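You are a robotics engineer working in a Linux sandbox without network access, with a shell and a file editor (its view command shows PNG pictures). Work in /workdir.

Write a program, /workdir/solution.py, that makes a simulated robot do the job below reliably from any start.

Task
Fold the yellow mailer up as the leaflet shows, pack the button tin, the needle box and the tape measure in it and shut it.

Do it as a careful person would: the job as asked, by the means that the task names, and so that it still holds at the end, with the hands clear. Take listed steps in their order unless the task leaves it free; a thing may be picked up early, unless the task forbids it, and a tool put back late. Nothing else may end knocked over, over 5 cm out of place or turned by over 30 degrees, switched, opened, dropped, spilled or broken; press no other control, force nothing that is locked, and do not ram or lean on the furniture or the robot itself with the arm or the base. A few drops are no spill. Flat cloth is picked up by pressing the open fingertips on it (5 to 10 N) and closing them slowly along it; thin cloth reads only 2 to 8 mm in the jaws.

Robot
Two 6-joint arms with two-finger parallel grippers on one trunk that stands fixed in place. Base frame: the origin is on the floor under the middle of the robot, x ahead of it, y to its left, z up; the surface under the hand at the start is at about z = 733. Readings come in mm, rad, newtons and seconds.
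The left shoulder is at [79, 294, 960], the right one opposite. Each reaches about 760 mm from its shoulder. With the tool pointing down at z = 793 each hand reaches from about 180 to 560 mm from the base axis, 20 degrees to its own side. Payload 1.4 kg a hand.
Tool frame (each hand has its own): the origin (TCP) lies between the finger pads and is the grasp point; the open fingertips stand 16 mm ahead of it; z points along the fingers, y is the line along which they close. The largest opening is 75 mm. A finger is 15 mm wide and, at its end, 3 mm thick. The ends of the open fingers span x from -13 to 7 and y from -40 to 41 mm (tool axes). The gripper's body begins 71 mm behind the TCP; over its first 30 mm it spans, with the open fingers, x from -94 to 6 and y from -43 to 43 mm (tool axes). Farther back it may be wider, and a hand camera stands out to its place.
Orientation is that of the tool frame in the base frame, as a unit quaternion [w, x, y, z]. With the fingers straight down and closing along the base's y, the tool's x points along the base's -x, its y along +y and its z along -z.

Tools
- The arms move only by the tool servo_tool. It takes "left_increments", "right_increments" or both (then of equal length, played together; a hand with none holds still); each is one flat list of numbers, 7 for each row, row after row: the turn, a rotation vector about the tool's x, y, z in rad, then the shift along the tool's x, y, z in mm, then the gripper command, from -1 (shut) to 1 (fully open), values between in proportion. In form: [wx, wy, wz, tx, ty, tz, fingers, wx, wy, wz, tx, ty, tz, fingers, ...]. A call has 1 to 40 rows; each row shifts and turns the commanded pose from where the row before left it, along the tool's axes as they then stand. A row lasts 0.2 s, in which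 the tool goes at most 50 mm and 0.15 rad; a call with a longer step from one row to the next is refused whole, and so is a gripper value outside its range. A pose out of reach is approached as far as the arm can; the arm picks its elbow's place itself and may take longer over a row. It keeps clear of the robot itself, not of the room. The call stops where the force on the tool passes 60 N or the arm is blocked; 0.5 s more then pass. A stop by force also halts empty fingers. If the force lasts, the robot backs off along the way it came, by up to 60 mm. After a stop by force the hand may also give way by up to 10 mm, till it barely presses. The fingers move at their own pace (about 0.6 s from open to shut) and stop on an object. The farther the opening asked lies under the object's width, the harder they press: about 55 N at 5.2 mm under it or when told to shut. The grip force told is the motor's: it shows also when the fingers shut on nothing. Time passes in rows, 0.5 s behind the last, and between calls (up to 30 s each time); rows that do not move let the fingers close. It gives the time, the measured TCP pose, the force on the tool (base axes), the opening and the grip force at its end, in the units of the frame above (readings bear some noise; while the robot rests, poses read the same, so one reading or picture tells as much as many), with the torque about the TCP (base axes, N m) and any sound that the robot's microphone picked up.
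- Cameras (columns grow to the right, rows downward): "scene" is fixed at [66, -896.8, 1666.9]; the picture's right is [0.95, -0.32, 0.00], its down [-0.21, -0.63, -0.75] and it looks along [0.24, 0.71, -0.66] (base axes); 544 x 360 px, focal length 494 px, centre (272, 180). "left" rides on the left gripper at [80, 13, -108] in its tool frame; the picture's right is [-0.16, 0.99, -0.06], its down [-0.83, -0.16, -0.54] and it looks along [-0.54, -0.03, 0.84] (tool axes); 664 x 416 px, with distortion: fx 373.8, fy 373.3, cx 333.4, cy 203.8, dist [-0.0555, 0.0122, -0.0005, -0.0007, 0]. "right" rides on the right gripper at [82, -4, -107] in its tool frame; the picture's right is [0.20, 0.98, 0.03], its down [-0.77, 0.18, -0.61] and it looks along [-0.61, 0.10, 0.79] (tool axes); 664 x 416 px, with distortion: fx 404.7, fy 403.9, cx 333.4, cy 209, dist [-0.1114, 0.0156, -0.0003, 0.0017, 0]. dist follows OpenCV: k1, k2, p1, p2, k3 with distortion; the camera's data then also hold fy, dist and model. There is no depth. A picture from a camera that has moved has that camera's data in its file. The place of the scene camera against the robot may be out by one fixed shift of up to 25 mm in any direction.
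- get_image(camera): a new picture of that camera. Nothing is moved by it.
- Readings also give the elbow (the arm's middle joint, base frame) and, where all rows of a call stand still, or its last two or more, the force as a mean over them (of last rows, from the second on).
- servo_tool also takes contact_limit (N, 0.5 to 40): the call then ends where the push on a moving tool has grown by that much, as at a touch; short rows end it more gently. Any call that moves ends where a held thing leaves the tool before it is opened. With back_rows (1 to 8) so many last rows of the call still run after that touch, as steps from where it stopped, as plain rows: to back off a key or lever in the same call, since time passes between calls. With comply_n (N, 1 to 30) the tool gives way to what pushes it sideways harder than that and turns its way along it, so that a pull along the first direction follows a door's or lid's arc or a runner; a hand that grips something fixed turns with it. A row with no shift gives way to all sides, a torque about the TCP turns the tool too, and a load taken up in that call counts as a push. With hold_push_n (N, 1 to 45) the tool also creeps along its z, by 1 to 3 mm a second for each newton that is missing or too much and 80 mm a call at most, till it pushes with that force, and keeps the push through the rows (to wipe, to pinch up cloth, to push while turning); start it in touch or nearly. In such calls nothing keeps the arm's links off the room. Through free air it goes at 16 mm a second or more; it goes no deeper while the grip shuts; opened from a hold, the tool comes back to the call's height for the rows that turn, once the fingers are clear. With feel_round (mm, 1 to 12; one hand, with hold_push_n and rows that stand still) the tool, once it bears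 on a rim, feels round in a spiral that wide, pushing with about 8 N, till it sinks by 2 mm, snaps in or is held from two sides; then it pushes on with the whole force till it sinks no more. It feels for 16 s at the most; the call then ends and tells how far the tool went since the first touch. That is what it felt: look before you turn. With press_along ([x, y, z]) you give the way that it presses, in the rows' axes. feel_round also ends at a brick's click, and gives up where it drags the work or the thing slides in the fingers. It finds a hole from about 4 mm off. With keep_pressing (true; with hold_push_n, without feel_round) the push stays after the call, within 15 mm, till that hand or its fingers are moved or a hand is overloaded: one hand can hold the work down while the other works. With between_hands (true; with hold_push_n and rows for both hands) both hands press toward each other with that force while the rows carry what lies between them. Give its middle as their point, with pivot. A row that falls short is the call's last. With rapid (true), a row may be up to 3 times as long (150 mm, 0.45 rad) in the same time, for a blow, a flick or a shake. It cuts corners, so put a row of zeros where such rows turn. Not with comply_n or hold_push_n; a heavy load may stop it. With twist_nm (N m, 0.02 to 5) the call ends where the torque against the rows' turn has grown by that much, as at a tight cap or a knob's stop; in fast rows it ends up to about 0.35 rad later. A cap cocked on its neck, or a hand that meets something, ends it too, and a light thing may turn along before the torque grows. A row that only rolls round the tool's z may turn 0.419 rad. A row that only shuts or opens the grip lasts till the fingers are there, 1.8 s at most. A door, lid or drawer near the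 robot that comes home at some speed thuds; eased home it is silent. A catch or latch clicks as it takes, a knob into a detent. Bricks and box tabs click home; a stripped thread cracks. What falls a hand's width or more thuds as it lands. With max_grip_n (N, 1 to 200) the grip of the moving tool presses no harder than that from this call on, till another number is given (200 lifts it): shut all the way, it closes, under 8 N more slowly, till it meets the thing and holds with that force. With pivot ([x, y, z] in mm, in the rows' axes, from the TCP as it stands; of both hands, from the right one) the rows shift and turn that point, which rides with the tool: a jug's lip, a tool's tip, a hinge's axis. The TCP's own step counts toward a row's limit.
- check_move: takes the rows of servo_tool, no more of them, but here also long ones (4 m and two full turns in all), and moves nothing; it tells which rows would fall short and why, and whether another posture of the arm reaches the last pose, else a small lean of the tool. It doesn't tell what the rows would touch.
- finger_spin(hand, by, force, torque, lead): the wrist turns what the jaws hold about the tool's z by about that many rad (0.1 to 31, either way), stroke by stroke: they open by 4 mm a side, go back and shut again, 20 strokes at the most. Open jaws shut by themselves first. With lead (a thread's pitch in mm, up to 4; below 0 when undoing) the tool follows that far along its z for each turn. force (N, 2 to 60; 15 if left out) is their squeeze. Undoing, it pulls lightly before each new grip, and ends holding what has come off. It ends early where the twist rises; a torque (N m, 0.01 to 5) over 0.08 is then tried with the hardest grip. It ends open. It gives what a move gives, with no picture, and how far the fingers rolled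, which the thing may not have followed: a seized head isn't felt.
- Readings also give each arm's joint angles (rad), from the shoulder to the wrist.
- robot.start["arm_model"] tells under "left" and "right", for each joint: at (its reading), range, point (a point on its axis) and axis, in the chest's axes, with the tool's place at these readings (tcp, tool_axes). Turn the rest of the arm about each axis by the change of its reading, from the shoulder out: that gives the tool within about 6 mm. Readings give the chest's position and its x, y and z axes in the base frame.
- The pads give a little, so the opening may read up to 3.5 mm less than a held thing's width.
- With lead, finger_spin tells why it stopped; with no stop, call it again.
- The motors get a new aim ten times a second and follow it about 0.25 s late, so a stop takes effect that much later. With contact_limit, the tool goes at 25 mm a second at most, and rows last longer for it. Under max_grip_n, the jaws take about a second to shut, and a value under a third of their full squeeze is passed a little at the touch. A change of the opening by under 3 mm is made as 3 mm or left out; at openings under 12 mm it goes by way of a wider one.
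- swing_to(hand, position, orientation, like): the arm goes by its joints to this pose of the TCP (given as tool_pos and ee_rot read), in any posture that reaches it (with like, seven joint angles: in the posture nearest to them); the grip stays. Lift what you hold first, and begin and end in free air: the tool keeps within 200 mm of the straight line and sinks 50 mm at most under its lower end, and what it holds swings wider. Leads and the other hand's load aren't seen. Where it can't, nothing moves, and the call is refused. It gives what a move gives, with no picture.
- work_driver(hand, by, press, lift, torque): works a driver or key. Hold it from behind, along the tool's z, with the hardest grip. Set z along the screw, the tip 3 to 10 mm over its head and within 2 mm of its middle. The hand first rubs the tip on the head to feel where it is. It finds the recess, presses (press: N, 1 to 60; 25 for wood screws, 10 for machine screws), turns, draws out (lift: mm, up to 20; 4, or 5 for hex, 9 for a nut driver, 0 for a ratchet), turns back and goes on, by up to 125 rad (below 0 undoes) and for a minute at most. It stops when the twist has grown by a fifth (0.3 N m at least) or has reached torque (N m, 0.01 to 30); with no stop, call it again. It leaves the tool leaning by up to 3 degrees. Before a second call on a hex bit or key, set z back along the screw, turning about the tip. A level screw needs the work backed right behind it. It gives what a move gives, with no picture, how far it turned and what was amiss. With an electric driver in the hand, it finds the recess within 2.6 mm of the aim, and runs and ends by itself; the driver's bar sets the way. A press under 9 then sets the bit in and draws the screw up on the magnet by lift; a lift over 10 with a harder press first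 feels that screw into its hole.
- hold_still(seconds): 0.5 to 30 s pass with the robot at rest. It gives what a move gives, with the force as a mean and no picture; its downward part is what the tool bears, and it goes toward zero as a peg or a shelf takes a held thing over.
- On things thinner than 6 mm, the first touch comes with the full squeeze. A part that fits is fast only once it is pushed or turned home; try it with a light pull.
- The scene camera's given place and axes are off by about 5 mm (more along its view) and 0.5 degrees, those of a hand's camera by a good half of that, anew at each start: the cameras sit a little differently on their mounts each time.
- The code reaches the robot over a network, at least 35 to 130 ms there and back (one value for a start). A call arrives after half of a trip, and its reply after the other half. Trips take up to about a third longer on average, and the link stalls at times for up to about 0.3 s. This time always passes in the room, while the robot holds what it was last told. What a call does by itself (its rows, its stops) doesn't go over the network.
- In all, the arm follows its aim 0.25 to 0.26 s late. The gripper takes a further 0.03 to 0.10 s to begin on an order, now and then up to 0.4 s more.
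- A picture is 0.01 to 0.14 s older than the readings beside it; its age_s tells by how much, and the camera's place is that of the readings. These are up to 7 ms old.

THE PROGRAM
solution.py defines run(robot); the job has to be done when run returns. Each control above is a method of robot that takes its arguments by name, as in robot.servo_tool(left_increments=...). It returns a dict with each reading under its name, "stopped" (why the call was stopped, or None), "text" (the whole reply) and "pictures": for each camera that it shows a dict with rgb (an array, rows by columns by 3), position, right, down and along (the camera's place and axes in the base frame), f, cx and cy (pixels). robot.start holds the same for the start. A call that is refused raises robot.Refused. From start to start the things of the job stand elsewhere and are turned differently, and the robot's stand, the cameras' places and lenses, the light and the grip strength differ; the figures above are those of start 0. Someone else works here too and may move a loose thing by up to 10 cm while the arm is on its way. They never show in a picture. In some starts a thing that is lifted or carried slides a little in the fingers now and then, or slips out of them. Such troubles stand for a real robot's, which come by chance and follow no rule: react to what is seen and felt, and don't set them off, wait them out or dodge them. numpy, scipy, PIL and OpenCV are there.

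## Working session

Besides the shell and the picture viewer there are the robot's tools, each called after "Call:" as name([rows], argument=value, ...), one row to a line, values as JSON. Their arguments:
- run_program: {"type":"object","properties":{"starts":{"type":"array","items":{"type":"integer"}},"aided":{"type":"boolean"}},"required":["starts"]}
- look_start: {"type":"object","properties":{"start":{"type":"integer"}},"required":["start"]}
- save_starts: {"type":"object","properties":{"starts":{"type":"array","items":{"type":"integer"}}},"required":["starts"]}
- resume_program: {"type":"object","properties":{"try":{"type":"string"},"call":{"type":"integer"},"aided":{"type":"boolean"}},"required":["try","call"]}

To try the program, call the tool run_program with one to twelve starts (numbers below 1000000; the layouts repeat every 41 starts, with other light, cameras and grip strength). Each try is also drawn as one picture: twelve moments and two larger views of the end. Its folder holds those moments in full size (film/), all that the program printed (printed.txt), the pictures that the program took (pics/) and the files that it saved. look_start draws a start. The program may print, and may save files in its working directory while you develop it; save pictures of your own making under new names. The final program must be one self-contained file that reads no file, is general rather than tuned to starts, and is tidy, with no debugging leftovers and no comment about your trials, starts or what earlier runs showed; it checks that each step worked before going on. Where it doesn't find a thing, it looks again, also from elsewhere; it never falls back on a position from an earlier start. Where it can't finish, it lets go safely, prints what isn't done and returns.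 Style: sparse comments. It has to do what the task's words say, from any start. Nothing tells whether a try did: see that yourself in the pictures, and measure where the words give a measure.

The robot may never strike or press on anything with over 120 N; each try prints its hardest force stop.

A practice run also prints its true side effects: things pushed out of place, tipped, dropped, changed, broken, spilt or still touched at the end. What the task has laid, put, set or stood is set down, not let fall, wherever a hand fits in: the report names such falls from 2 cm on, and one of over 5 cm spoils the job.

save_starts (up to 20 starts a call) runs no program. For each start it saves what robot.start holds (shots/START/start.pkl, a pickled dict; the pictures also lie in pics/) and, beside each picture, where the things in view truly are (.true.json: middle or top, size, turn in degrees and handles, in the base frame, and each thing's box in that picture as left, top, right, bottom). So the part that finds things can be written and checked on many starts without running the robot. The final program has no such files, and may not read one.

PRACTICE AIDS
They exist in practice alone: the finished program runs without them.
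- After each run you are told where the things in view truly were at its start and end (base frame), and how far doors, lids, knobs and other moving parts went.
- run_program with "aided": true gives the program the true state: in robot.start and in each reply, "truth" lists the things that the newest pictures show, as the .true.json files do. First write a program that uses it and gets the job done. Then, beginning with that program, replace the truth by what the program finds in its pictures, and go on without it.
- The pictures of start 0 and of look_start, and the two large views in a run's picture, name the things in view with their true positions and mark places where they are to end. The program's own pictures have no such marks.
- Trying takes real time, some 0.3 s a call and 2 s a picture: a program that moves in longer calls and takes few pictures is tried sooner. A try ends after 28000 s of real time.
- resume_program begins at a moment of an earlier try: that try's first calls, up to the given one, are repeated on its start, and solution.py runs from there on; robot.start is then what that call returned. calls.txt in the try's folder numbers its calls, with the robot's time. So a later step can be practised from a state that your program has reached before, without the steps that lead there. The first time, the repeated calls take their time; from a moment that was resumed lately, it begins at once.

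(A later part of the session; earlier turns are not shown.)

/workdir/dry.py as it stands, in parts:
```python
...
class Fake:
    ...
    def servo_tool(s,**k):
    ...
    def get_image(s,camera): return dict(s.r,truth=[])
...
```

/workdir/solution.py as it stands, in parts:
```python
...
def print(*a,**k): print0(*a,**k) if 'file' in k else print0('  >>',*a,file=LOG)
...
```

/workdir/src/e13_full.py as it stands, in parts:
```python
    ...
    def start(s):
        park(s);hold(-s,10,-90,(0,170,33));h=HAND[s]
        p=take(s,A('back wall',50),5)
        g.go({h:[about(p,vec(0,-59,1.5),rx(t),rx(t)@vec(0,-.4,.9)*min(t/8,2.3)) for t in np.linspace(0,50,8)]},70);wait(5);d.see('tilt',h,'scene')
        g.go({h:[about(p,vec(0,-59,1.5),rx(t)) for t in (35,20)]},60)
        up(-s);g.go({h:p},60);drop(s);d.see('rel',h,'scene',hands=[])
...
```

```bash
cd /workdir && for d in runs/127_start*; do echo "$d: $(grep -E '^ +c ' $d/log.txt | awk '{for(i=1;i<=NF;i++){if($i=="open")o=$(i+1); if($i=="gf")g=$(i+1)}; printf "%s%s/%s/%s ", ($7=="7.5"?"*":""), substr($6,2), o, g}' | cut -c1-420)"; done
```

```text
runs/127_start41: *-1.00/48.5/9.3 *-1.00/48.5/8.5 *-1.00/51.7/6.9 *-1.00/51.7/6.9 *-1.00/51.5/6.7 *-1.00/51.5/7.2 *-0.10/33.5/12.7 -0.10/33.5/13.1 -0.10/33.5/12.8 -0.10/33.5/12.3 -0.10/33.5/13.3 *-1.00/48.8/7.3 *-1.00/48.8/7.4 
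runs/127_start43: *-1.00/48.2/8.8 *-1.00/48.2/8.6 *-0.13/32.4/2.7 -0.13/32.4/2.3 -0.13/32.4/3.0 -0.13/32.4/2.4 -0.13/32.4/3.2 *-1.00/46.8/9.9 *-1.00/46.8/9.8 *-1.00/48.2/9.5 *-1.00/48.2/10.0 *-0.15/32.2/6.5 -0.15/32.2/6.2 -0.15/32.2/6.6 -0.15/32.2/6.5 -0.15/32.2/7.0 *-1.00/46.8/10.3 *-1.00/46.8/9.7 
runs/127_start45: *-0.04/36.3/1.7 *-0.05/35.6/6.8 *-0.05/35.6/6.6 *1.00/74.5/0.1 -0.05/35.6/6.2 -0.05/35.6/6.6 -0.05/35.6/6.3 -0.05/35.6/6.2 *-1.00/52.4/7.0 *-1.00/52.4/6.0 *-1.00/52.7/6.7 *-1.00/52.7/6.3 *-1.00/52.2/11.7 *-1.00/52.2/11.4 *-0.02/36.3/1.1 *-0.03/35.9/4.3 -0.03/35.9/3.6 -0.03/35.9/3.3 -0.03/35.9/3.2 -0.03/35.9/3.1 *-1.00/52.7/7.9 *-1.00/52.7/8.4 
runs/127_start48: *-0.08/34.4/2.9 -0.08/34.4/3.8 -0.08/34.4/3.8 -0.08/34.4/3.8 -0.08/34.4/4.1 *-1.00/50.0/10.2 *-1.00/50.0/10.4 
runs/127_start53: *-0.08/33.8/0.8 *-0.10/33.6/4.9 -0.10/33.6/5.2 -0.10/33.6/5.1 -0.10/33.6/4.7 -0.10/33.6/4.2 *-1.00/46.0/6.0 *-1.00/46.0/6.3 *-1.00/53.8/5.7 *-1.00/53.8/5.8 
runs/127_start57: *-0.09/33.1/0.7 *-0.14/32.5/8.0 -0.14/32.5/7.7 -0.14/32.5/7.5 -0.14/32.5/7.6 -0.14/32.5/8.1 
runs/127_start63: *-0.16/31.7/6.5 -0.16/31.7/6.1 -0.16/31.7/6.7 -0.16/31.7/6.1 -0.16/31.7/6.2 *-1.00/52.0/7.0 *-1.00/52.0/7.1 *-1.00/46.8/7.3 *-1.00/46.8/7.8 *-1.00/46.8/7.4 *-1.00/46.8/7.4 *-0.15/31.5/11.6 -0.15/31.5/11.2 -0.15/31.5/11.4 -0.15/31.5/12.4 -0.15/31.5/11.7 *-1.00/52.0/6.5 *-1.00/52.0/6.4 *-1.00/51.5/10.5 *-1.00/51.5/10.1 
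runs/127_start66: *-1.00/49.1/6.1 *-1.00/49.1/6.0 *-1.00/45.1/7.2 *-1.00/45.1/7.3 *-0.07/34.0/0.9 *-0.11/33.2/4.9 *-0.09/33.2/0.8 *-0.11/32.9/4.1 -0.11/32.9/4.0 -0.11/32.9/3.9 -0.11/32.9/3.9 -0.11/32.9/4.3 *-1.00/48.6/11.6 *-1.00/48.6/11.4 *-0.09/33.2/1.8 *-0.14/32.7/7.2 -0.14/32.7/7.3 -0.14/32.7/7.2 -0.14/32.7/7.6 -0.14/32.7/7.1 *-1.00/45.1/7.7 *-1.00/45.1/7.8 
runs/127_start69: *-1.00/48.4/6.8 *-1.00/48.4/6.9 *-0.04/35.1/1.7 *-0.07/34.8/4.1 *-0.09/33.6/1.4 *-0.10/33.3/4.5 -0.10/33.3/4.1 -0.10/33.3/4.3 -0.10/33.3/3.9 -0.10/33.3/4.3 
runs/127_start76: *-1.00/50.1/6.9 *-1.00/50.1/6.6 *-1.00/54.0/6.8 *-1.00/54.0/6.4 *-1.00/54.1/6.0 *-1.00/54.1/6.7 *-0.13/32.2/4.9 -0.13/32.2/5.3 -0.13/32.2/5.2 -0.13/32.2/5.4 -0.13/32.2/5.1 *-1.00/49.9/11.2 *-1.00/49.9/10.7 
```

```bash
cd /workdir && ls -d runs/12[0-6]*; grep -l -i "crack" runs/*/log.txt | tr '\n' ' '; for d in runs/12[0-6]_start16; do echo == $d; grep -E -i -B6 -A2 "crack" $d/log.txt | cut -c1-140 | head -30; done
```

```text
runs/120_start16
runs/121_start16
runs/122_start16
runs/123_start16
runs/124_start25
runs/125_start16
runs/126_start25
runs/111_start27/log.txt runs/119_start16/log.txt runs/124_start25/log.txt == runs/120_start16
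== runs/121_start16
== runs/122_start16
== runs/123_start16
== runs/125_start16grep: runs/121_start16/log.txt: No such file or directory
grep: runs/122_start16/log.txt: No such file or directory
grep: runs/123_start16/log.txt: No such file or directory
grep: runs/125_start16/log.txt: No such file or directory
```

```bash
cd /workdir && for d in runs/12[1235]_start16; do echo == $d; ls $d | tr '\n' ' '; cut -c1-700 $d/printed.txt | head -24; done; grep -i -B5 crack runs/111_start27/log.txt runs/119_start16/log.txt runs/124_start25/log.txt | cut -c1-170; ls src/*.txt *.py | tr '\n' ' '
```

```text
== runs/121_start16
calls.txt film film.png printed.txt solution.py ['t: 81.6', 'left_tool_pos: [403.9, 384.7, 746.5]', 'left_ee_rot: [0.181, -0.141, 0.973, 0.015]', 'left_force: [0.4, 1.2, 5.1]', 'left_wrist_torque: [-0.13, 0.26, -0.1]', 'left_opening: 26.5', 'left_grasp_force: 14.1', 'left_joint angles: [-0.251, 0.539, 0.0, 2.187, 0.051, 1.562, 0.04]', 'left_elbow: [211.0, 339.0, 1187.1]', "left joints allow a turn about the tool's z of: [2.094, -2.094]", 'heard: crack']
82.6 [402.7, 385.5, 745.1] 21.9 17.8 [1.3, -0.6, -0.3] False
83.7 [402.8, 384.7, 745.0] 21.1 4.1 [-1.2, -0.7, 2.1] False
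84.8 [402.8, 384.7, 745.0] 21.1 3.9 [-0.6, 0.3, 2.9] False
== runs/122_start16
calls.txt film film.png printed.txt solution.py dn 80.6 748.8 32.5 2.9 -0.4   | dn 81.9 746.3 28.6 7.5 0.7 CRACK  | dn 82.7 745.8 28.2 6.5 5.8   | dn 83.4 745.4 28.2 6.8 11.1   | dn 84.2 745.0 28.2 6.3 15.7   | dn 85.0 742.5 28.2 7.2 17.0   | up 86.1 751.0 28.2 6.0 -1.5   | rest 87.3 750.9 28.2 6.3 -1.0   | pos.5 88.7 750.9 28.2 6.3 -0.8   | free 90.0 750.9 28.2 6.5 -1.5   | free 91.4 750.9 28.2 6.1 -0.3   | F4.5 92.8 750.9 28.2 6.2 -0.5   | F6 94.2 750.9 28.2 6.6 -0.3   | F7.5 95.5 750.9 28.2 6.5 -1.4   | F9 96.9 750.9 28.2 5.9 -1.2   | F11 98.2 751.4 26.5 7.7 -0.6   | F13 99.6 751.5 25.2 9.5 -1.0   | F15 101.0 751.7 21.6 10.6 -0.5   | F18 102.4 751.7 18.9 15.3 -1.4   | F22 103.7 751.7 15.5 20.5 -0.5   | after 105.1 751.7 15.3 20.5 -0.3 
== runs/123_start16
calls.txt film film.png printed.txt solution.py 32.5 3.2
pos 747.3 32.5 2.5  | up 751.7 32.5 2.9  | up 762.8 32.5 2.5  | up 772.5 32.5 3.1  | up 782.5 32.5 2.7  | y 780.9 32.5 3.0  | y 773.7 32.5 2.9  | y 766.2 32.5 2.7  | y 759.1 32.5 2.7  | dn 753.4 32.5 2.4  | dn 747.8 32.5 2.6  | dn 746.7 32.5 2.3  | free 747.0 32.5 2.4  | d1 747.4 31.5 0.0 CRACK stopped in row 1 (left hand): the held thing left the tool; the commanded pose is now the measured one| 
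== runs/125_start16
calls.txt film film.png printed.txt solution.py 34.5: 72s 35.0 0.0  | 34.0: 74s 34.0 0.1  | 33.5: 76s 34.0 0.0  | 33.0: 77s 33.2 0.6  | 32.5: 79s 32.6 2.7  | 32.0: 80s 32.3 4.1  | 31.5: 82s 32.1 4.0  | 31.0: 83s 32.0 5.0  | 30.5: 85s 30.3 0.0 CRACK stopped in row 4 (left hand): the held thing left the tool; the commanded pose is now the measured one| 
runs/111_start27/log.txt-  78   tape measure (240,272,733) seen (243,272,733,-4) true(230,272,744,-82,0)
runs/111_start27/log.txt-  82   tape measure (243,272,733) seen (243,275,735,5) true(230,272,744,-82,0)
runs/111_start27/log.txt-  97   tape measure (398,384,733) seen (403,386,733,0) true(385,390,744,16,0)
runs/111_start27/log.txt- 102   needle box (460,232,733) seen (463,235,733,84) true(452,241,744,-91,0)
runs/111_start27/log.txt- 106   needle box (463,235,733) seen (462,235,735,85) true(452,241,744,-91,0)
runs/111_start27/log.txt:  ! 112 ['heard: crack']
--
runs/119_start16/log.txt-  50   56s survey: box(387,121,-173) err(0,0,0)
runs/119_start16/log.txt-CK 0 survey call 50
runs/119_start16/log.txt-  54   needle box (392,356,726) seen (398,360,726,36) true(395,361,735,-145,0)
runs/119_start16/log.txt-  58   needle box (398,360,726) seen (398,360,726,35) true(395,361,735,-145,0)
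runs/119_start16/log.txt:  ! 68 ['heard: crack']
--
runs/124_start25/log.txt- 106   tape measure (397,384,727) seen (401,386,727,14) true(409,386,735,116,0)
runs/124_start25/log.txt- 112   needle box (616,88,727) seen (641,78,727,73) true(646,77,736,-107,0)
runs/124_start25/log.txt- 122   needle box (613,88,727) seen (567,105,727,76) true(573,105,736,-106,0)
runs/124_start25/log.txt- 127   needle box (567,105,727) seen (570,108,727,75) true(573,105,736,-106,0)
runs/124_start25/log.txt- 131   needle box (570,108,727) seen (570,109,728,75) true(573,105,736,-106,0)
runs/124_start25/log.txt:  ! 137 ['heard: crack']
bk.py ckl.py clear.py crop.py d1.py d2.py d3.py d4.py d5.py d6.py devcal.py dry.py drysteps.py fin.py it.py it2.py it3.py lib.py lk.py lk2.py lk3.py mont.py pv.py reach.py reg.py rep.py solution.py sq.py src/sides_v127.txt sv.py t.py t0.py t1.py t10.py t11.py t12.py t13.py t2.py t20.py t21.py t22.py t23.py t24.py t25.py t26.py t27.py t3.py t30.py t31.py t32.py t33.py t34.py t35.py t36.py t37.py t4.py t5.py t50.py t51.py t52.py t6.py t60.py t7.py t8.py t9.py tab.py tk.py tk2.py vw.py w1.py 
```

```bash
cd /workdir && grep -n "max_grip_n" runs/125_start16/solution.py | tail -2; cat ckl.py; cat src/kin.py; grep -h "robot's body" runs/*/log.txt | cut -c1-60 | wc -l
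```

```text
6:        if 'crack' in go([w+4.5]*2+[w]*2,max_grip_n=200)['text']: break
import pickle,os,sys
src=open('solution.py').read();exec(src.split('import pickle')[0])
def undump(f):
    class U(pickle.Unpickler):
        def persistent_load(s,x): return None if x=='robot' else globals()[x]
    return U(open(f,'rb')).load()
def cks(start): return sorted(('ck2/'+k for k in os.listdir('ck2') if k.split('_')[0]==str(start)),key=os.path.getmtime)
import copy
import re
from collections import namedtuple
from contextlib import suppress

import cv2
import numpy as np
from scipy.optimize import least_squares
from scipy.spatial.transform import Rotation as Rot

HANDS = ('left', 'right')
SIDE = {'left': 1.0, 'right': -1.0}
DOWN = np.diag([-1.0, 1.0, -1.0])
LOW = np.array([-2.583, -1.536, 0.035, -1.536, 0.035, -2.059])
HIGH = np.array([3.019, 2.059, 3.054, 1.536, 3.107, 2.059])
FLANGE = np.array([[0.0, 0, 1], [0, 1, 0], [-1, 0, 0]])
FORE, FORE_LEAN = np.hypot(245, 60), np.arctan2(60, 245)


def vec(*a):
    return np.array(a, float)


def unit(v):
    return np.asarray(v, float) / np.linalg.norm(v)


def rx(deg):
    c, s = np.cos(np.radians(deg)), np.sin(np.radians(deg))
    return np.array([[1, 0, 0], [0, c, -s], [0, s, c]])


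def ry(deg):
    c, s = np.cos(np.radians(deg)), np.sin(np.radians(deg))
    return np.array([[c, 0, s], [0, 1, 0], [-s, 0, c]])


def rz(deg):
    c, s = np.cos(np.radians(deg)), np.sin(np.radians(deg))
    return np.array([[c, -s, 0], [s, c, 0], [0, 0, 1]])


def turn(w):
    return cv2.Rodrigues(np.asarray(w, float))[0]


def turn_of(R):
    return Rot.from_matrix(R).as_rotvec()


def from_quat(q):
    return Rot.from_quat([q[1], q[2], q[3], q[0]]).as_matrix()


def chain(hand, q):
    """Points on the six joint axes, the axes, and the tool's place and axes."""
    s, d = SIDE[hand], np.degrees(q)
    R0 = rz(-s * d[0])
    p0 = vec(60, 300 * s, 960)
    p1 = p0 + 20 * R0[:, 0]
    R1 = R0 @ ry(d[1])
    p2 = p1 + 264 * R1[:, 2]
    R2 = R1 @ ry(d[2] - 90)
    p3 = p2 + R2 @ vec(245, 0, 60)
    R3 = R2 @ ry(d[3])
    p4 = p3 + 74 * R3[:, 0]
    R4 = R3 @ rz(s * (d[4] - 90))
    R = R4 @ rx(-s * d[5]) @ FLANGE
    axes = [vec(0, 0, -s), R0[:, 1], R0[:, 1], R0[:, 1], s * R3[:, 2], -s * R4[:, 0]]
    return np.array([p0, p1, p2, p3, p4, p4]), np.array(axes), p4 + R @ vec(44, 0, 166.3), R


def solve_arm(hand, p, R):
    """Joint angles for a tool pose, and the room (rad) left to the nearest limit."""
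    s = SIDE[hand]
    w = p - R @ vec(44, 0, 166.3) - vec(60, 300 * s, 960)
    yaw = np.arctan2(w[1], w[0])
    L = rz(-np.degrees(yaw)) @ R
    side, pitch = np.arcsin(np.clip(L[1, 2], -1, 1)), np.arctan2(-L[2, 2], L[0, 2])
    X = (ry(np.degrees(pitch)) @ rz(np.degrees(side))).T @ L @ FLANGE.T
    r, z = np.hypot(w[0], w[1]) - 20 - 74 * np.cos(pitch), w[2] + 74 * np.sin(pitch)
    span = np.hypot(r, z)
    bend = np.arccos(np.clip((span ** 2 - 264 ** 2 - FORE ** 2) / (2 * 264 * FORE), -1, 1))
    q1 = np.arctan2(r, z) - np.arctan2(FORE * np.sin(bend), 264 + FORE * np.cos(bend))
    q2 = bend + FORE_LEAN
    q = vec(-s * yaw, q1, q2, pitch - q1 - q2 + np.pi / 2, np.pi / 2 + s * side,
            -s * np.arctan2(X[2, 1], X[1, 1]))
    return q, min((q - LOW).min(), (HIGH - q).min(), (264 + FORE - span) / 100)
20
```

View /workdir/runs/127_start57/film.png

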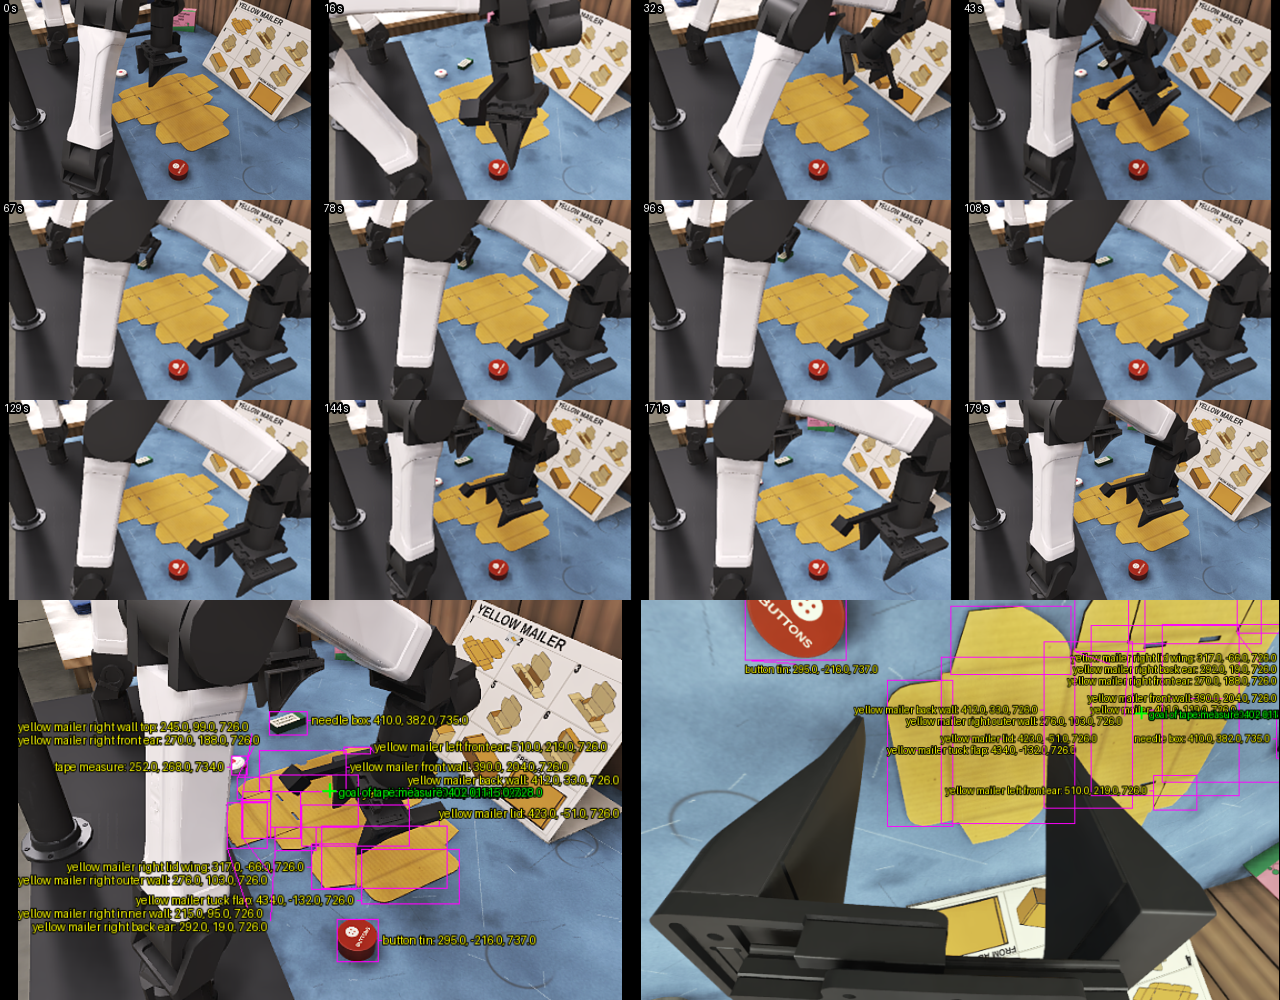

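```bash
cd /workdir && cat > src/e15.py <<'E'
import numpy as np
def run(robot):
    h=min(('left','right'),key=lambda h:robot.start[h+'_tool_pos'][2]);log=open('log.txt','w',1)
    def go(gaps,**k): return robot.servo_tool(**{h+'_increments':[x for g in gaps for x in [0]*6+[float(g)/37.5-1]]},**k)
    top=38
    for lim,until in [(200,1.9)]*4+[(7.5,1.9)]*3+[(3,1.9)]*3+[(200,99)]:
        o=[]
        for w in np.arange(top,26,-.3):
            r=go([w+4.5]*2+[w]*2,max_grip_n=lim);o.append('%.1f/%.1f/%.1f%s'%(w,r[h+'_opening'],r[h+'_grasp_force'],' CRACK'*('crack' in r['text'])))
            if r[h+'_grasp_force']>until or 'crack' in r['text']: break
        if top==38: top=w+2
        print(lim,*o[-7 if until<9 else -30:],file=log)
        if 'crack' in r['text']: return
        go([42]*3,max_grip_n=200)
E
cp src/e15.py solution.py; sed -n 57,64p runs/127_start57/calls.txt; for s in 63 45; do grep -m4 -E "needle|^ +c " runs/127_start$s/log.txt | cut -c1-100; done
```

```text
57 68.1 s hold_still
58 68.2 s get_image
59 69.4 s servo_tool
60 70.2 s servo_tool
61 70.9 s servo_tool
62 71.7 s servo_tool
63 72.4 s servo_tool
64 74.8 s servo_tool
  54   needle box (460,168,722) seen (462,173,722,6) true(466,172,731,-175,0)
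  58   needle box (462,173,722) seen (462,171,720,6) true(466,172,731,-175,0)
     c 77 106.2 l 4 g-0.16 7.5 open 31.7 gf 6.5 (476,157,747) F (0,-1,0)
     c 78 107.5 l 3 g-0.16  open 31.7 gf 6.1 (475,158,785) F (0,1,-1)
  54   needle box (448,328,723) seen (450,333,723,27) true(454,331,736,26,0)
  58   needle box (450,333,723) seen (450,332,724,27) true(454,331,736,26,0)
     c 69 87.8 l 4 g-0.04 7.5 open 36.3 gf 1.7 (448,327,746) F (0,1,0)
     c 70 89.9 l 4 g-0.05 7.5 open 35.6 gf 6.8 (449,326,747) F (-1,0,0)
```

Call:
resume_program(try="127_start57", call=64)

```text
start 57: the program ran to its end; ended at 253 s after 110 calls; force stops 0; side effects: the hand isn't clear of mk needles; picture: runs/130_start57/film.png
truly, at the start (base frame, mm): yellow mailer middle [401.0, 119.0, 726.0], turned -173.0 degrees; button tin middle [295.0, -216.0, 737.0], turned 38.0 degrees; yellow mailer inside top [402.0, 115.0, 728.0], turned -173.0 degrees; needle box middle [409.0, 359.0, 735.0], turned -145.0 degrees; tape measure middle [287.0, 324.0, 734.0], turned 53.0 degrees; yellow mailer right back ear middle [292.0, 19.0, 726.0], turned to 0.0 degrees (shut 90.0, open 0.0); yellow mailer right lid wing middle [317.0, -66.0, 726.0], turned to 0.0 degrees (shut 90.0, open 0.0); yellow mailer right wall top middle [245.0, 99.0, 726.0], turned to 0.0 degrees (shut 90.0, open 0.0); yellow mailer right outer wall middle [276.0, 103.0, 726.0], turned to -0.0 degrees (shut 90.0, open 0.0); yellow mailer right inner wall middle [215.0, 95.0, 726.0], turned to 0.0 degrees (shut 90.0, open 0.0); yellow mailer back wall middle [412.0, 33.0, 726.0], turned to -0.0 degrees (shut 90.0, open 0.0); yellow mailer lid middle [423.0, -51.0, 726.0], turned to -0.0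 degrees (shut 90.0, open 0.0); yellow mailer tuck flap middle [434.0, -132.0, 726.0], turned to -0.0 degrees (shut 90.0, open 0.0); yellow mailer right front ear middle [270.0, 188.0, 726.0], turned to -0.0 degrees (shut 90.0, open 0.0); yellow mailer front wall middle [390.0, 204.0, 726.0], turned to 0.0 degrees (shut 90.0, open 0.0); yellow mailer left lid wing middle [530.0, -39.0, 726.0], turned to 0.0 degrees (shut 90.0, open 0.0)
truly, at the end (base frame, mm): yellow mailer middle [401.0, 119.0, 726.0], turned -173.0 degrees; button tin middle [295.0, -216.0, 737.0], turned 38.0 degrees; yellow mailer inside top [402.0, 115.0, 728.0], turned -173.0 degrees; needle box middle [408.0, 360.0, 735.0], turned -144.0 degrees; tape measure middle [287.0, 324.0, 734.0], turned 53.0 degrees; yellow mailer front wall middle [390.0, 204.0, 726.0], turned to 0.0 degrees (shut 90.0, open 0.0); yellow mailer left front ear middle [510.0, 219.0, 726.0], turned to -0.0 degrees (shut 90.0, open 0.0); yellow mailer right front ear middle [270.0, 188.0, 726.0], turned to -0.0 degrees (shut 90.0, open 0.0); yellow mailer left outer wall middle [526.0, 135.0, 726.0], turned to -0.0 degrees (shut 90.0, open 0.0); yellow mailer left wall top middle [557.0, 139.0, 726.0], turned to 0.0 degrees (shut 90.0, open 0.0); yellow mailer right outer wall middle [276.0, 103.0, 726.0], turned to -0.0 degrees (shut 90.0, open 0.0); yellow mailer left inner wall middle [587.0, 143.0, 726.0], turned to 0.0 degrees (shut 90.0, open 0.0); yellow mailer right wall top middle [245.0, 99.0, 726.0], turned to 0.0 degrees (shut 90.0, open 0.0); yellow mailer tuck flap middle [434.0, -132.0, 726.0], turned to -0.0 degrees (shut 90.0, open 0.0); yellow mailer right inner wall middle [215.0, 95.0, 726.0],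 turned to 0.0 degrees (shut 90.0, open 0.0); yellow mailer back wall middle [412.0, 33.0, 726.0], turned to -0.0 degrees (shut 90.0, open 0.0)
truly, parts that move: yellow mailer right back ear turns from 90 (shut) to 0 (open) degrees: 0 at the start, 0 to 0 on the way, 0 at the end; yellow mailer right lid wing turns from 90 (shut) to 0 (open) degrees: 0 at the start, 0 to 0 on the way, 0 at the end; yellow mailer right wall top turns from 90 (shut) to 0 (open) degrees: 0 at the start, 0 to 0 on the way, 0 at the end; yellow mailer right outer wall turns from 90 (shut) to 0 (open) degrees: -0 at the start, -0 to -0 on the way, -0 at the end; yellow mailer right inner wall turns from 90 (shut) to 0 (open) degrees: 0 at the start, 0 to 0 on the way, 0 at the end; yellow mailer back wall turns from 90 (shut) to 0 (open) degrees: -0 at the start, -0 to -0 on the way, -0 at the end; yellow mailer lid turns from 90 (shut) to 0 (open) degrees: -0 at the start, -0 to -0 on the way, -0 at the end; yellow mailer tuck flap turns from 90 (shut) to 0 (open) degrees: -0 at the start, -0 to -0 on the way, -0 at the end
```

```bash
cd /workdir && cat runs/130_start57/log.txt
```

```text
200 34.4/34.9/0.0 34.1/33.9/0.1 33.8/33.9/0.0 33.5/33.9/0.1 33.2/33.1/0.8 32.9/33.1/0.4 32.6/32.4/13.1
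200 34.6/34.4/0.1 34.3/34.4/0.2 34.0/34.4/0.0 33.7/33.4/0.1 33.4/33.4/0.1 33.1/33.4/0.1 32.8/32.9/2.8
200 34.3/33.9/0.1 34.0/33.9/0.0 33.7/33.9/0.1 33.4/33.0/0.8 33.1/33.1/0.2 32.8/33.1/0.1 32.5/32.9/3.9
200 34.3/33.8/0.0 34.0/33.8/0.1 33.7/33.8/0.0 33.4/33.8/0.1 33.1/33.0/0.5 32.8/33.1/0.4 32.5/32.9/3.8
7.5 34.6/34.8/0.1 34.3/35.9/0.0 34.0/33.0/1.5 33.7/34.9/0.0 33.4/34.9/0.0 33.1/32.9/4.3
7.5 34.6/34.8/0.1 34.3/35.9/0.0 34.0/33.0/1.0 33.7/34.9/0.0 33.4/34.9/0.0 33.1/32.9/2.1
7.5 34.6/34.9/0.1 34.3/33.3/0.1 34.0/35.2/0.0 33.7/35.2/0.1 33.4/32.9/2.8
3 34.6/33.0/1.2 34.3/33.1/0.6 34.0/32.9/3.3
3 34.6/34.8/0.1 34.3/33.0/1.6 34.0/34.9/0.0 33.7/32.9/4.1
3 34.6/34.8/0.1 34.3/33.0/1.5 34.0/34.9/0.1 33.7/32.9/4.4
200 34.6/34.8/0.0 34.3/33.8/0.0 34.0/33.8/0.0 33.7/33.8/0.2 33.4/33.8/0.1 33.1/32.9/1.8 32.8/33.1/0.9 32.5/32.9/3.8 32.2/32.7/4.4 31.9/32.7/5.4 31.6/32.5/7.2 31.3/32.4/11.0 31.0/32.2/14.4 30.7/32.4/12.0 30.4/32.2/15.4 30.1/32.1/19.8 29.8/32.1/19.4 29.5/31.9/20.7 29.2/31.9/25.3 28.9/31.9/25.3 28.6/31.6/31.6 28.3/31.6/29.6 28.0/31.6/31.5 27.7/31.6/31.6 27.4/31.6/33.6 27.1/31.6/33.0 26.8/31.6/34.6 26.5/31.3/49.1 26.2/31.3/50.0
```

```bash
cd /workdir && cat runs/125_start16/solution.py; head -3 runs/125_start16/calls.txt; sed -n 57,68p runs/119_start16/calls.txt | tr '\n' ';'; python3 - <<'E'
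import cv2,numpy as np,glob
a=[cv2.imread(f) for f in ('runs/119_start16/s0058.png','runs/127_start57/s0058.png')]
b=[cv2.resize(cv2.imread(f)[600:1000,640:1280],(664,416)) for f in ('runs/125_start16/film.png','runs/130_start57/film.png')]
cv2.imwrite('pics/m.png',np.vstack([np.hstack(a),np.hstack(b)]))
E
```

```text
import numpy as np
def run(robot):
    def go(g,**k):
        r=robot.servo_tool(left_increments=[x for w in g for x in [0,0,0,0,0,0,w/37.5-1]],**k);print('%.1f: %.0fs'%(g[-1],r['t']),r['left_opening'],r['left_grasp_force'],'CRACK'*('crack' in r['text']),r['stopped'] or '',end='| ');return r
    for w in np.arange(34.5,27,-.5):
        if 'crack' in go([w+4.5]*2+[w]*2,max_grip_n=200)['text']: break
1 1.4 s servo_tool
2 2.4 s hold_still
3 2.5 s get_image
57 67.3 s hold_still;58 67.4 s get_image;59 68.6 s servo_tool;60 69.4 s servo_tool;61 70.2 s servo_tool;62 70.9 s servo_tool;63 74.1 s servo_tool;64 75.5 s servo_tool;65 76.9 s servo_tool;66 79.0 s servo_tool;67 79.8 s servo_tool;68 81.6 s servo_tool;
```

View /workdir/pics/m.png

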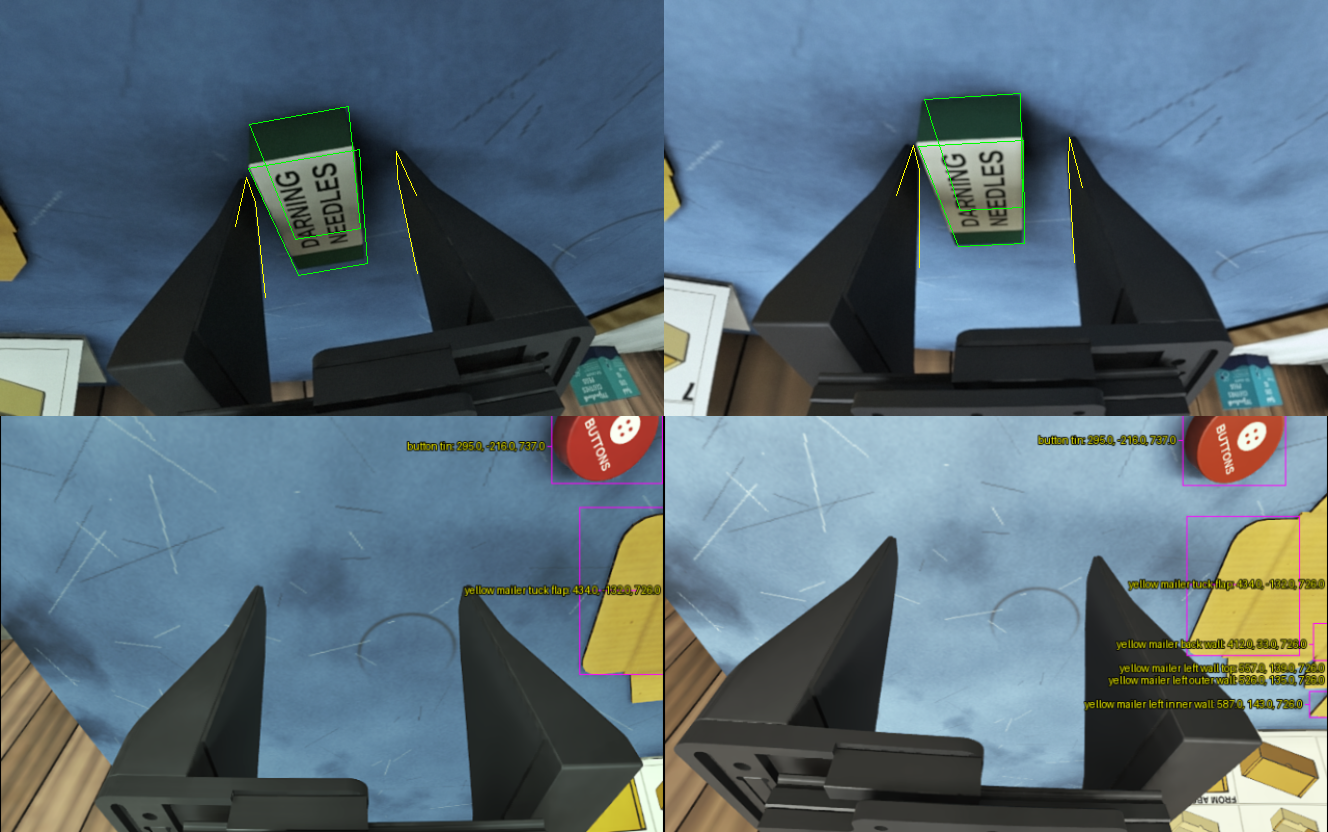

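```bash
cd /workdir && sed -i 's/\[(200,1.9)\]\*4+\[(7.5,1.9)\]\*3+\[(3,1.9)\]\*3+\[(200,99)\]/[(3,1.9)]*4+[(1.5,1.9)]*2+[(200,40)]/' src/e15.py && cp src/e15.py solution.py
```

```text
(no output)
```

Call:
resume_program(try="119_start16", call=62)

```text
start 16: the program ran to its end; ended at 117 s after 28 calls; force stops 0; side effects: mk needles broken; the hand isn't clear of mk needles; picture: runs/131_start16/film.png
truly, at the start (base frame, mm): yellow mailer middle [401.0, 119.0, 726.0], turned -173.0 degrees; button tin middle [295.0, -216.0, 737.0], turned 38.0 degrees; yellow mailer inside top [402.0, 115.0, 728.0], turned -173.0 degrees; needle box middle [409.0, 359.0, 735.0], turned -145.0 degrees; tape measure middle [287.0, 324.0, 734.0], turned 53.0 degrees; yellow mailer right back ear middle [292.0, 19.0, 726.0], turned to 0.0 degrees (shut 90.0, open 0.0); yellow mailer right lid wing middle [317.0, -66.0, 726.0], turned to 0.0 degrees (shut 90.0, open 0.0); yellow mailer right wall top middle [245.0, 99.0, 726.0], turned to 0.0 degrees (shut 90.0, open 0.0); yellow mailer right outer wall middle [276.0, 103.0, 726.0], turned to -0.0 degrees (shut 90.0, open 0.0); yellow mailer right inner wall middle [215.0, 95.0, 726.0], turned to 0.0 degrees (shut 90.0, open 0.0); yellow mailer back wall middle [412.0, 33.0, 726.0], turned to -0.0 degrees (shut 90.0, open 0.0); yellow mailer lid middle [423.0, -51.0, 726.0], turned to -0.0 degrees (shut 90.0, open 0.0); yellow mailer tuck flap middle [434.0, -132.0, 726.0], turned to -0.0 degrees (shut 90.0, open 0.0); yellow mailer right front ear middle [270.0, 188.0, 726.0], turned to -0.0 degrees (shut 90.0, open 0.0); yellow mailer front wall middle [390.0, 204.0, 726.0], turned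 to 0.0 degrees (shut 90.0, open 0.0); yellow mailer left lid wing middle [530.0, -39.0, 726.0], turned to 0.0 degrees (shut 90.0, open 0.0)
truly, at the end (base frame, mm): yellow mailer middle [401.0, 119.0, 726.0], turned -173.0 degrees; button tin middle [295.0, -216.0, 737.0], turned 38.0 degrees; yellow mailer inside top [402.0, 115.0, 728.0], turned -173.0 degrees; needle box middle [409.0, 359.0, 735.0], turned -144.0 degrees; tape measure middle [287.0, 324.0, 734.0], turned 53.0 degrees; yellow mailer front wall middle [390.0, 204.0, 726.0], turned to 0.0 degrees (shut 90.0, open 0.0); yellow mailer left front ear middle [510.0, 219.0, 726.0], turned to -0.0 degrees (shut 90.0, open 0.0); yellow mailer right front ear middle [270.0, 188.0, 726.0], turned to -0.0 degrees (shut 90.0, open 0.0); yellow mailer left outer wall middle [526.0, 135.0, 726.0], turned to -0.0 degrees (shut 90.0, open 0.0); yellow mailer right outer wall middle [276.0, 103.0, 726.0], turned to -0.0 degrees (shut 90.0, open 0.0); yellow mailer right wall top middle [245.0, 99.0, 726.0], turned to 0.0 degrees (shut 90.0, open 0.0); yellow mailer tuck flap middle [434.0, -132.0, 726.0], turned to -0.0 degrees (shut 90.0, open 0.0); yellow mailer back wall middle [412.0, 33.0, 726.0], turned to -0.0 degrees (shut 90.0, open 0.0); yellow mailer right inner wall middle [215.0, 95.0, 726.0], turned to 0.0 degrees (shut 90.0, open 0.0); yellow mailer left back ear middle [532.0, 50.0, 726.0], turned to 0.0 degrees (shut 90.0, open 0.0); yellow mailer right lid wing middle [317.0, -66.0, 726.0], turned to 0.0 degrees (shut 90.0, open 0.0)
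truly, parts that move: yellow mailer right back ear turns from 90 (shut) to 0 (open) degrees: 0 at the start, 0 to 0 on the way, 0 at the end; yellow mailer right lid wing turns from 90 (shut) to 0 (open) degrees: 0 at the start, 0 to 0 on the way, 0 at the end; yellow mailer right wall top turns from 90 (shut) to 0 (open) degrees: 0 at the start, 0 to 0 on the way, 0 at the end; yellow mailer right outer wall turns from 90 (shut) to 0 (open) degrees: -0 at the start, -0 to -0 on the way, -0 at the end; yellow mailer right inner wall turns from 90 (shut) to 0 (open) degrees: 0 at the start, 0 to 0 on the way, 0 at the end; yellow mailer back wall turns from 90 (shut) to 0 (open) degrees: -0 at the start, -0 to -0 on the way, -0 at the end; yellow mailer lid turns from 90 (shut) to 0 (open) degrees: -0 at the start, -0 to -0 on the way, -0 at the end; yellow mailer tuck flap turns from 90 (shut) to 0 (open) degrees: -0 at the start, -0 to -0 on the way, -0 at the end
```

Call:
resume_program(try="127_start63", call=64)

```text
start 63: the program ran to its end; ended at 246 s after 94 calls; force stops 0; side effects: the hand isn't clear of mk needles; picture: runs/132_start63/film.png
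truly, at the start (base frame, mm): yellow mailer middle [429.0, -126.0, 722.0], turned 98.0 degrees; button tin middle [391.0, -496.0, 732.0], turned -140.0 degrees; yellow mailer inside top [425.0, -127.0, 724.0], turned 98.0 degrees; needle box middle [481.0, 166.0, 731.0], turned -175.0 degrees; tape measure middle [600.0, 104.0, 730.0], turned 55.0 degrees; yellow mailer left lid wing middle [273.0, -257.0, 722.0], turned to 0.0 degrees (shut 90.0, open 0.0); yellow mailer left back ear middle [362.0, -258.0, 722.0], turned to 0.0 degrees (shut 90.0, open 0.0); yellow mailer back wall middle [343.0, -139.0, 722.0], turned to -0.0 degrees (shut 90.0, open 0.0); yellow mailer lid middle [259.0, -151.0, 722.0], turned to -0.0 degrees (shut 90.0, open 0.0); yellow mailer left outer wall middle [447.0, -251.0, 722.0], turned to -0.0 degrees (shut 90.0, open 0.0); yellow mailer left wall top middle [451.0, -281.0, 722.0], turned to 0.0 degrees (shut 90.0, open 0.0); yellow mailer tuck flap middle [179.0, -163.0, 722.0], turned to -0.0 degrees (shut 90.0, open 0.0); yellow mailer left inner wall middle [456.0, -311.0, 722.0], turned to 0.0 degrees (shut 90.0, open 0.0); yellow mailer right lid wing middle [242.0, -45.0, 722.0], turned to 0.0 degrees (shut 90.0, open 0.0); yellow mailer left front ear middle [531.0, -233.0, 722.0], turned to -0.0 degrees (shut 90.0, open 0.0); yellow mailer right back ear middle [327.0, -19.0, 722.0], turned to 0.0 degrees (shut 90.0, open 0.0)
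truly, at the end (base frame, mm): yellow mailer middle [429.0, -126.0, 722.0], turned 98.0 degrees; button tin middle [391.0, -496.0, 732.0], turned -140.0 degrees; yellow mailer inside top [425.0, -127.0, 724.0], turned 98.0 degrees; needle box middle [481.0, 165.0, 731.0], turned -175.0 degrees; tape measure middle [600.0, 104.0, 730.0], turned 55.0 degrees; yellow mailer right inner wall middle [401.0, 59.0, 722.0], turned to 0.0 degrees (shut 90.0, open 0.0); yellow mailer right wall top middle [406.0, 29.0, 722.0], turned to 0.0 degrees (shut 90.0, open 0.0); yellow mailer right front ear middle [495.0, 6.0, 722.0], turned to -0.0 degrees (shut 90.0, open 0.0); yellow mailer right outer wall middle [410.0, -1.0, 722.0], turned to -0.0 degrees (shut 90.0, open 0.0); yellow mailer left back ear middle [362.0, -258.0, 722.0], turned to 0.0 degrees (shut 90.0, open 0.0); yellow mailer left lid wing middle [273.0, -257.0, 722.0], turned to 0.0 degrees (shut 90.0, open 0.0); yellow mailer left inner wall middle [456.0, -311.0, 722.0], turned to 0.0 degrees (shut 90.0, open 0.0); yellow mailer left wall top middle [451.0, -281.0, 722.0], turned to 0.0 degrees (shut 90.0, open 0.0); yellow mailer right back ear middle [327.0, -19.0, 722.0], turned to 0.0 degrees (shut 90.0, open 0.0); yellow mailer left outer wall middle [447.0, -251.0, 722.0], turned to -0.0 degrees (shut 90.0, open 0.0); yellow mailer front wall middle [514.0, -113.0, 722.0], turned to 0.0 degrees (shut 90.0, open 0.0)
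truly, parts that move: yellow mailer left lid wing turns from 90 (shut) to 0 (open) degrees: 0 at the start, 0 to 0 on the way, 0 at the end; yellow mailer left back ear turns from 90 (shut) to 0 (open) degrees: 0 at the start, 0 to 0 on the way, 0 at the end; yellow mailer back wall turns from 90 (shut) to 0 (open) degrees: -0 at the start, -0 to -0 on the way, -0 at the end; yellow mailer lid turns from 90 (shut) to 0 (open) degrees: -0 at the start, -0 to -0 on the way, -0 at the end; yellow mailer left outer wall turns from 90 (shut) to 0 (open) degrees: -0 at the start, -0 to -0 on the way, -0 at the end; yellow mailer left wall top turns from 90 (shut) to 0 (open) degrees: 0 at the start, 0 to 0 on the way, 0 at the end; yellow mailer tuck flap turns from 90 (shut) to 0 (open) degrees: -0 at the start, -0 to -0 on the way, -0 at the end; yellow mailer left inner wall turns from 90 (shut) to 0 (open) degrees: 0 at the start, 0 to 0 on the way, 0 at the end
```

```bash
cd /workdir && cat runs/131_start16/log.txt runs/132_start63/log.txt
```

```text
3 35.6/36.0/0.0 35.3/33.8/0.1 35.0/35.9/0.1 34.7/34.9/0.0 34.4/33.0/0.1 34.1/35.0/0.0 33.8/32.5/3.2
3 34.3/34.5/0.0 34.0/34.5/0.0 33.7/32.6/1.3 33.4/33.7/0.1 33.1/33.7/0.0 32.8/33.7/0.0 32.5/32.3/0.1 CRACK
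3 34.7/35.6/0.0 34.4/34.6/0.1 34.1/34.6/0.0 33.8/34.6/0.2 33.5/33.5/0.1 33.2/33.5/0.1 32.9/32.0/2.1
3 34.0/33.0/0.1 33.7/33.8/0.0 33.4/33.8/0.0 33.1/32.0/0.7 32.8/33.0/0.0 32.5/33.0/0.0 32.2/31.7/3.8
3 34.6/34.8/0.1 34.3/34.8/0.0 34.0/34.8/0.1 33.7/33.8/0.0 33.4/33.8/0.1 33.1/32.0/0.9 32.8/31.7/4.1
3 34.9/34.8/0.1 34.6/34.8/0.2 34.3/34.8/0.0 34.0/32.8/0.1 33.7/32.0/1.1 33.4/32.0/0.2 33.1/31.7/3.7
1.5 34.9/34.8/0.0 34.6/32.8/0.1 34.3/32.8/0.1 34.0/32.8/0.2 33.7/32.0/0.7 33.4/32.0/0.1 33.1/31.7/3.6
1.5 34.9/34.8/0.1 34.6/32.8/0.1 34.3/32.8/0.0 34.0/32.0/0.4 33.7/32.0/0.4 33.4/32.0/0.2 33.1/31.7/3.5
200 34.9/34.8/0.0 34.6/34.8/0.1 34.3/33.8/0.2 34.0/33.8/0.1 33.7/33.8/0.1 33.4/33.8/0.1 33.1/32.8/0.1 32.8/32.8/0.1 32.5/32.8/0.0 32.2/32.0/0.7 31.9/32.0/0.2 31.6/31.7/3.7 31.3/31.7/5.7 31.0/31.7/5.2 30.7/31.7/5.2 30.4/31.7/7.6 30.1/31.2/14.5 29.8/31.2/15.4 29.5/31.2/12.1 29.2/31.2/15.4 28.9/30.9/20.2 28.6/30.9/20.5 28.3/30.9/22.1 28.0/30.7/26.9 27.7/30.7/27.2 27.4/30.7/30.8 27.1/30.7/33.0 26.8/30.7/32.3 26.5/30.2/31.4 26.2/30.2/32.5
```

```bash
cd /workdir && cat > solution.py <<'E'
import numpy as np
def run(robot):
    h=min(('left','right'),key=lambda h:robot.start[h+'_tool_pos'][2]);log=open('log.txt','w',1)
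    def go(gaps,d=[0]*6,**k): return robot.servo_tool(**{h+'_increments':[float(x) for i,g in enumerate(gaps) for x in (d if i==0 else [0]*6)+[g/37.5-1]]},**k)
    go([45]*3,[0,0,0,-16,0,-5.5]);o=[]
    for w in np.arange(33.5,26,-.5):
        r=go([w+4.5]*2+[w]*2,max_grip_n=200);o.append('%.1f/%.1f/%.1f%s'%(w,r[h+'_opening'],r[h+'_grasp_force'],' CRACK'*('crack' in r['text'])))
        if w==32.5 or 'crack' in r['text']: print([t for t in robot.get_image(camera=h)['truth'] if 'needle' in t['name']],file=log)
        if 'crack' in r['text']: break
    print(*o,file=log)
    r=go([20]*4);print(r['text'],file=log);robot.get_image(camera=h);go([60]*4);robot.get_image(camera=h)
E
```

```text
(no output)
```

Call:
resume_program(try="119_start16", call=62, aided=true)

```text
start 16: the program ran to its end; ended at 91 s after 17 calls; force stops 0; side effects: mk needles broken; picture: runs/133_start16/film.png
truly, at the start (base frame, mm): yellow mailer middle [401.0, 119.0, 726.0], turned -173.0 degrees; button tin middle [295.0, -216.0, 737.0], turned 38.0 degrees; yellow mailer inside top [402.0, 115.0, 728.0], turned -173.0 degrees; needle box middle [409.0, 359.0, 735.0], turned -145.0 degrees; tape measure middle [287.0, 324.0, 734.0], turned 53.0 degrees; yellow mailer right back ear middle [292.0, 19.0, 726.0], turned to 0.0 degrees (shut 90.0, open 0.0); yellow mailer right lid wing middle [317.0, -66.0, 726.0], turned to 0.0 degrees (shut 90.0, open 0.0); yellow mailer right wall top middle [245.0, 99.0, 726.0], turned to 0.0 degrees (shut 90.0, open 0.0); yellow mailer right outer wall middle [276.0, 103.0, 726.0], turned to -0.0 degrees (shut 90.0, open 0.0); yellow mailer right inner wall middle [215.0, 95.0, 726.0], turned to 0.0 degrees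 (shut 90.0, open 0.0); yellow mailer back wall middle [412.0, 33.0, 726.0], turned to -0.0 degrees (shut 90.0, open 0.0); yellow mailer lid middle [423.0, -51.0, 726.0], turned to -0.0 degrees (shut 90.0, open 0.0); yellow mailer tuck flap middle [434.0, -132.0, 726.0], turned to -0.0 degrees (shut 90.0, open 0.0); yellow mailer right front ear middle [270.0, 188.0, 726.0], turned to -0.0 degrees (shut 90.0, open 0.0); yellow mailer front wall middle [390.0, 204.0, 726.0], turned to 0.0 degrees (shut 90.0, open 0.0); yellow mailer left lid wing middle [530.0, -39.0, 726.0], turned to 0.0 degrees (shut 90.0, open 0.0)
truly, at the end (base frame, mm): yellow mailer middle [401.0, 119.0, 726.0], turned -173.0 degrees; button tin middle [295.0, -216.0, 737.0], turned 38.0 degrees; yellow mailer inside top [402.0, 115.0, 728.0], turned -173.0 degrees; needle box middle [410.0, 357.0, 735.0], turned -144.0 degrees; tape measure middle [287.0, 324.0, 734.0], turned 53.0 degrees; yellow mailer front wall middle [390.0, 204.0, 726.0], turned to 0.0 degrees (shut 90.0, open 0.0); yellow mailer left front ear middle [510.0, 219.0, 726.0], turned to -0.0 degrees (shut 90.0, open 0.0); yellow mailer right front ear middle [270.0, 188.0, 726.0], turned to -0.0 degrees (shut 90.0, open 0.0); yellow mailer left outer wall middle [526.0, 135.0, 726.0], turned to -0.0 degrees (shut 90.0, open 0.0); yellow mailer right outer wall middle [276.0, 103.0, 726.0], turned to -0.0 degrees (shut 90.0, open 0.0); yellow mailer tuck flap middle [434.0, -132.0, 726.0], turned to -0.0 degrees (shut 90.0, open 0.0); yellow mailer right wall top middle [245.0, 99.0, 726.0], turned to 0.0 degrees (shut 90.0, open 0.0); yellow mailer back wall middle [412.0, 33.0, 726.0], turned to -0.0 degrees (shut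 90.0, open 0.0); yellow mailer left back ear middle [532.0, 50.0, 726.0], turned to 0.0 degrees (shut 90.0, open 0.0); yellow mailer right inner wall middle [215.0, 95.0, 726.0], turned to 0.0 degrees (shut 90.0, open 0.0); yellow mailer right lid wing middle [317.0, -66.0, 726.0], turned to 0.0 degrees (shut 90.0, open 0.0)
truly, parts that move: yellow mailer right back ear turns from 90 (shut) to 0 (open) degrees: 0 at the start, 0 to 0 on the way, 0 at the end; yellow mailer right lid wing turns from 90 (shut) to 0 (open) degrees: 0 at the start, 0 to 0 on the way, 0 at the end; yellow mailer right wall top turns from 90 (shut) to 0 (open) degrees: 0 at the start, 0 to 0 on the way, 0 at the end; yellow mailer right outer wall turns from 90 (shut) to 0 (open) degrees: -0 at the start, -0 to -0 on the way, -0 at the end; yellow mailer right inner wall turns from 90 (shut) to 0 (open) degrees: 0 at the start, 0 to 0 on the way, 0 at the end; yellow mailer back wall turns from 90 (shut) to 0 (open) degrees: -0 at the start, -0 to -0 on the way, -0 at the end; yellow mailer lid turns from 90 (shut) to 0 (open) degrees: -0 at the start, -0 to -0 on the way, -0 at the end; yellow mailer tuck flap turns from 90 (shut) to 0 (open) degrees: -0 at the start, -0 to -0 on the way, -0 at the end
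```

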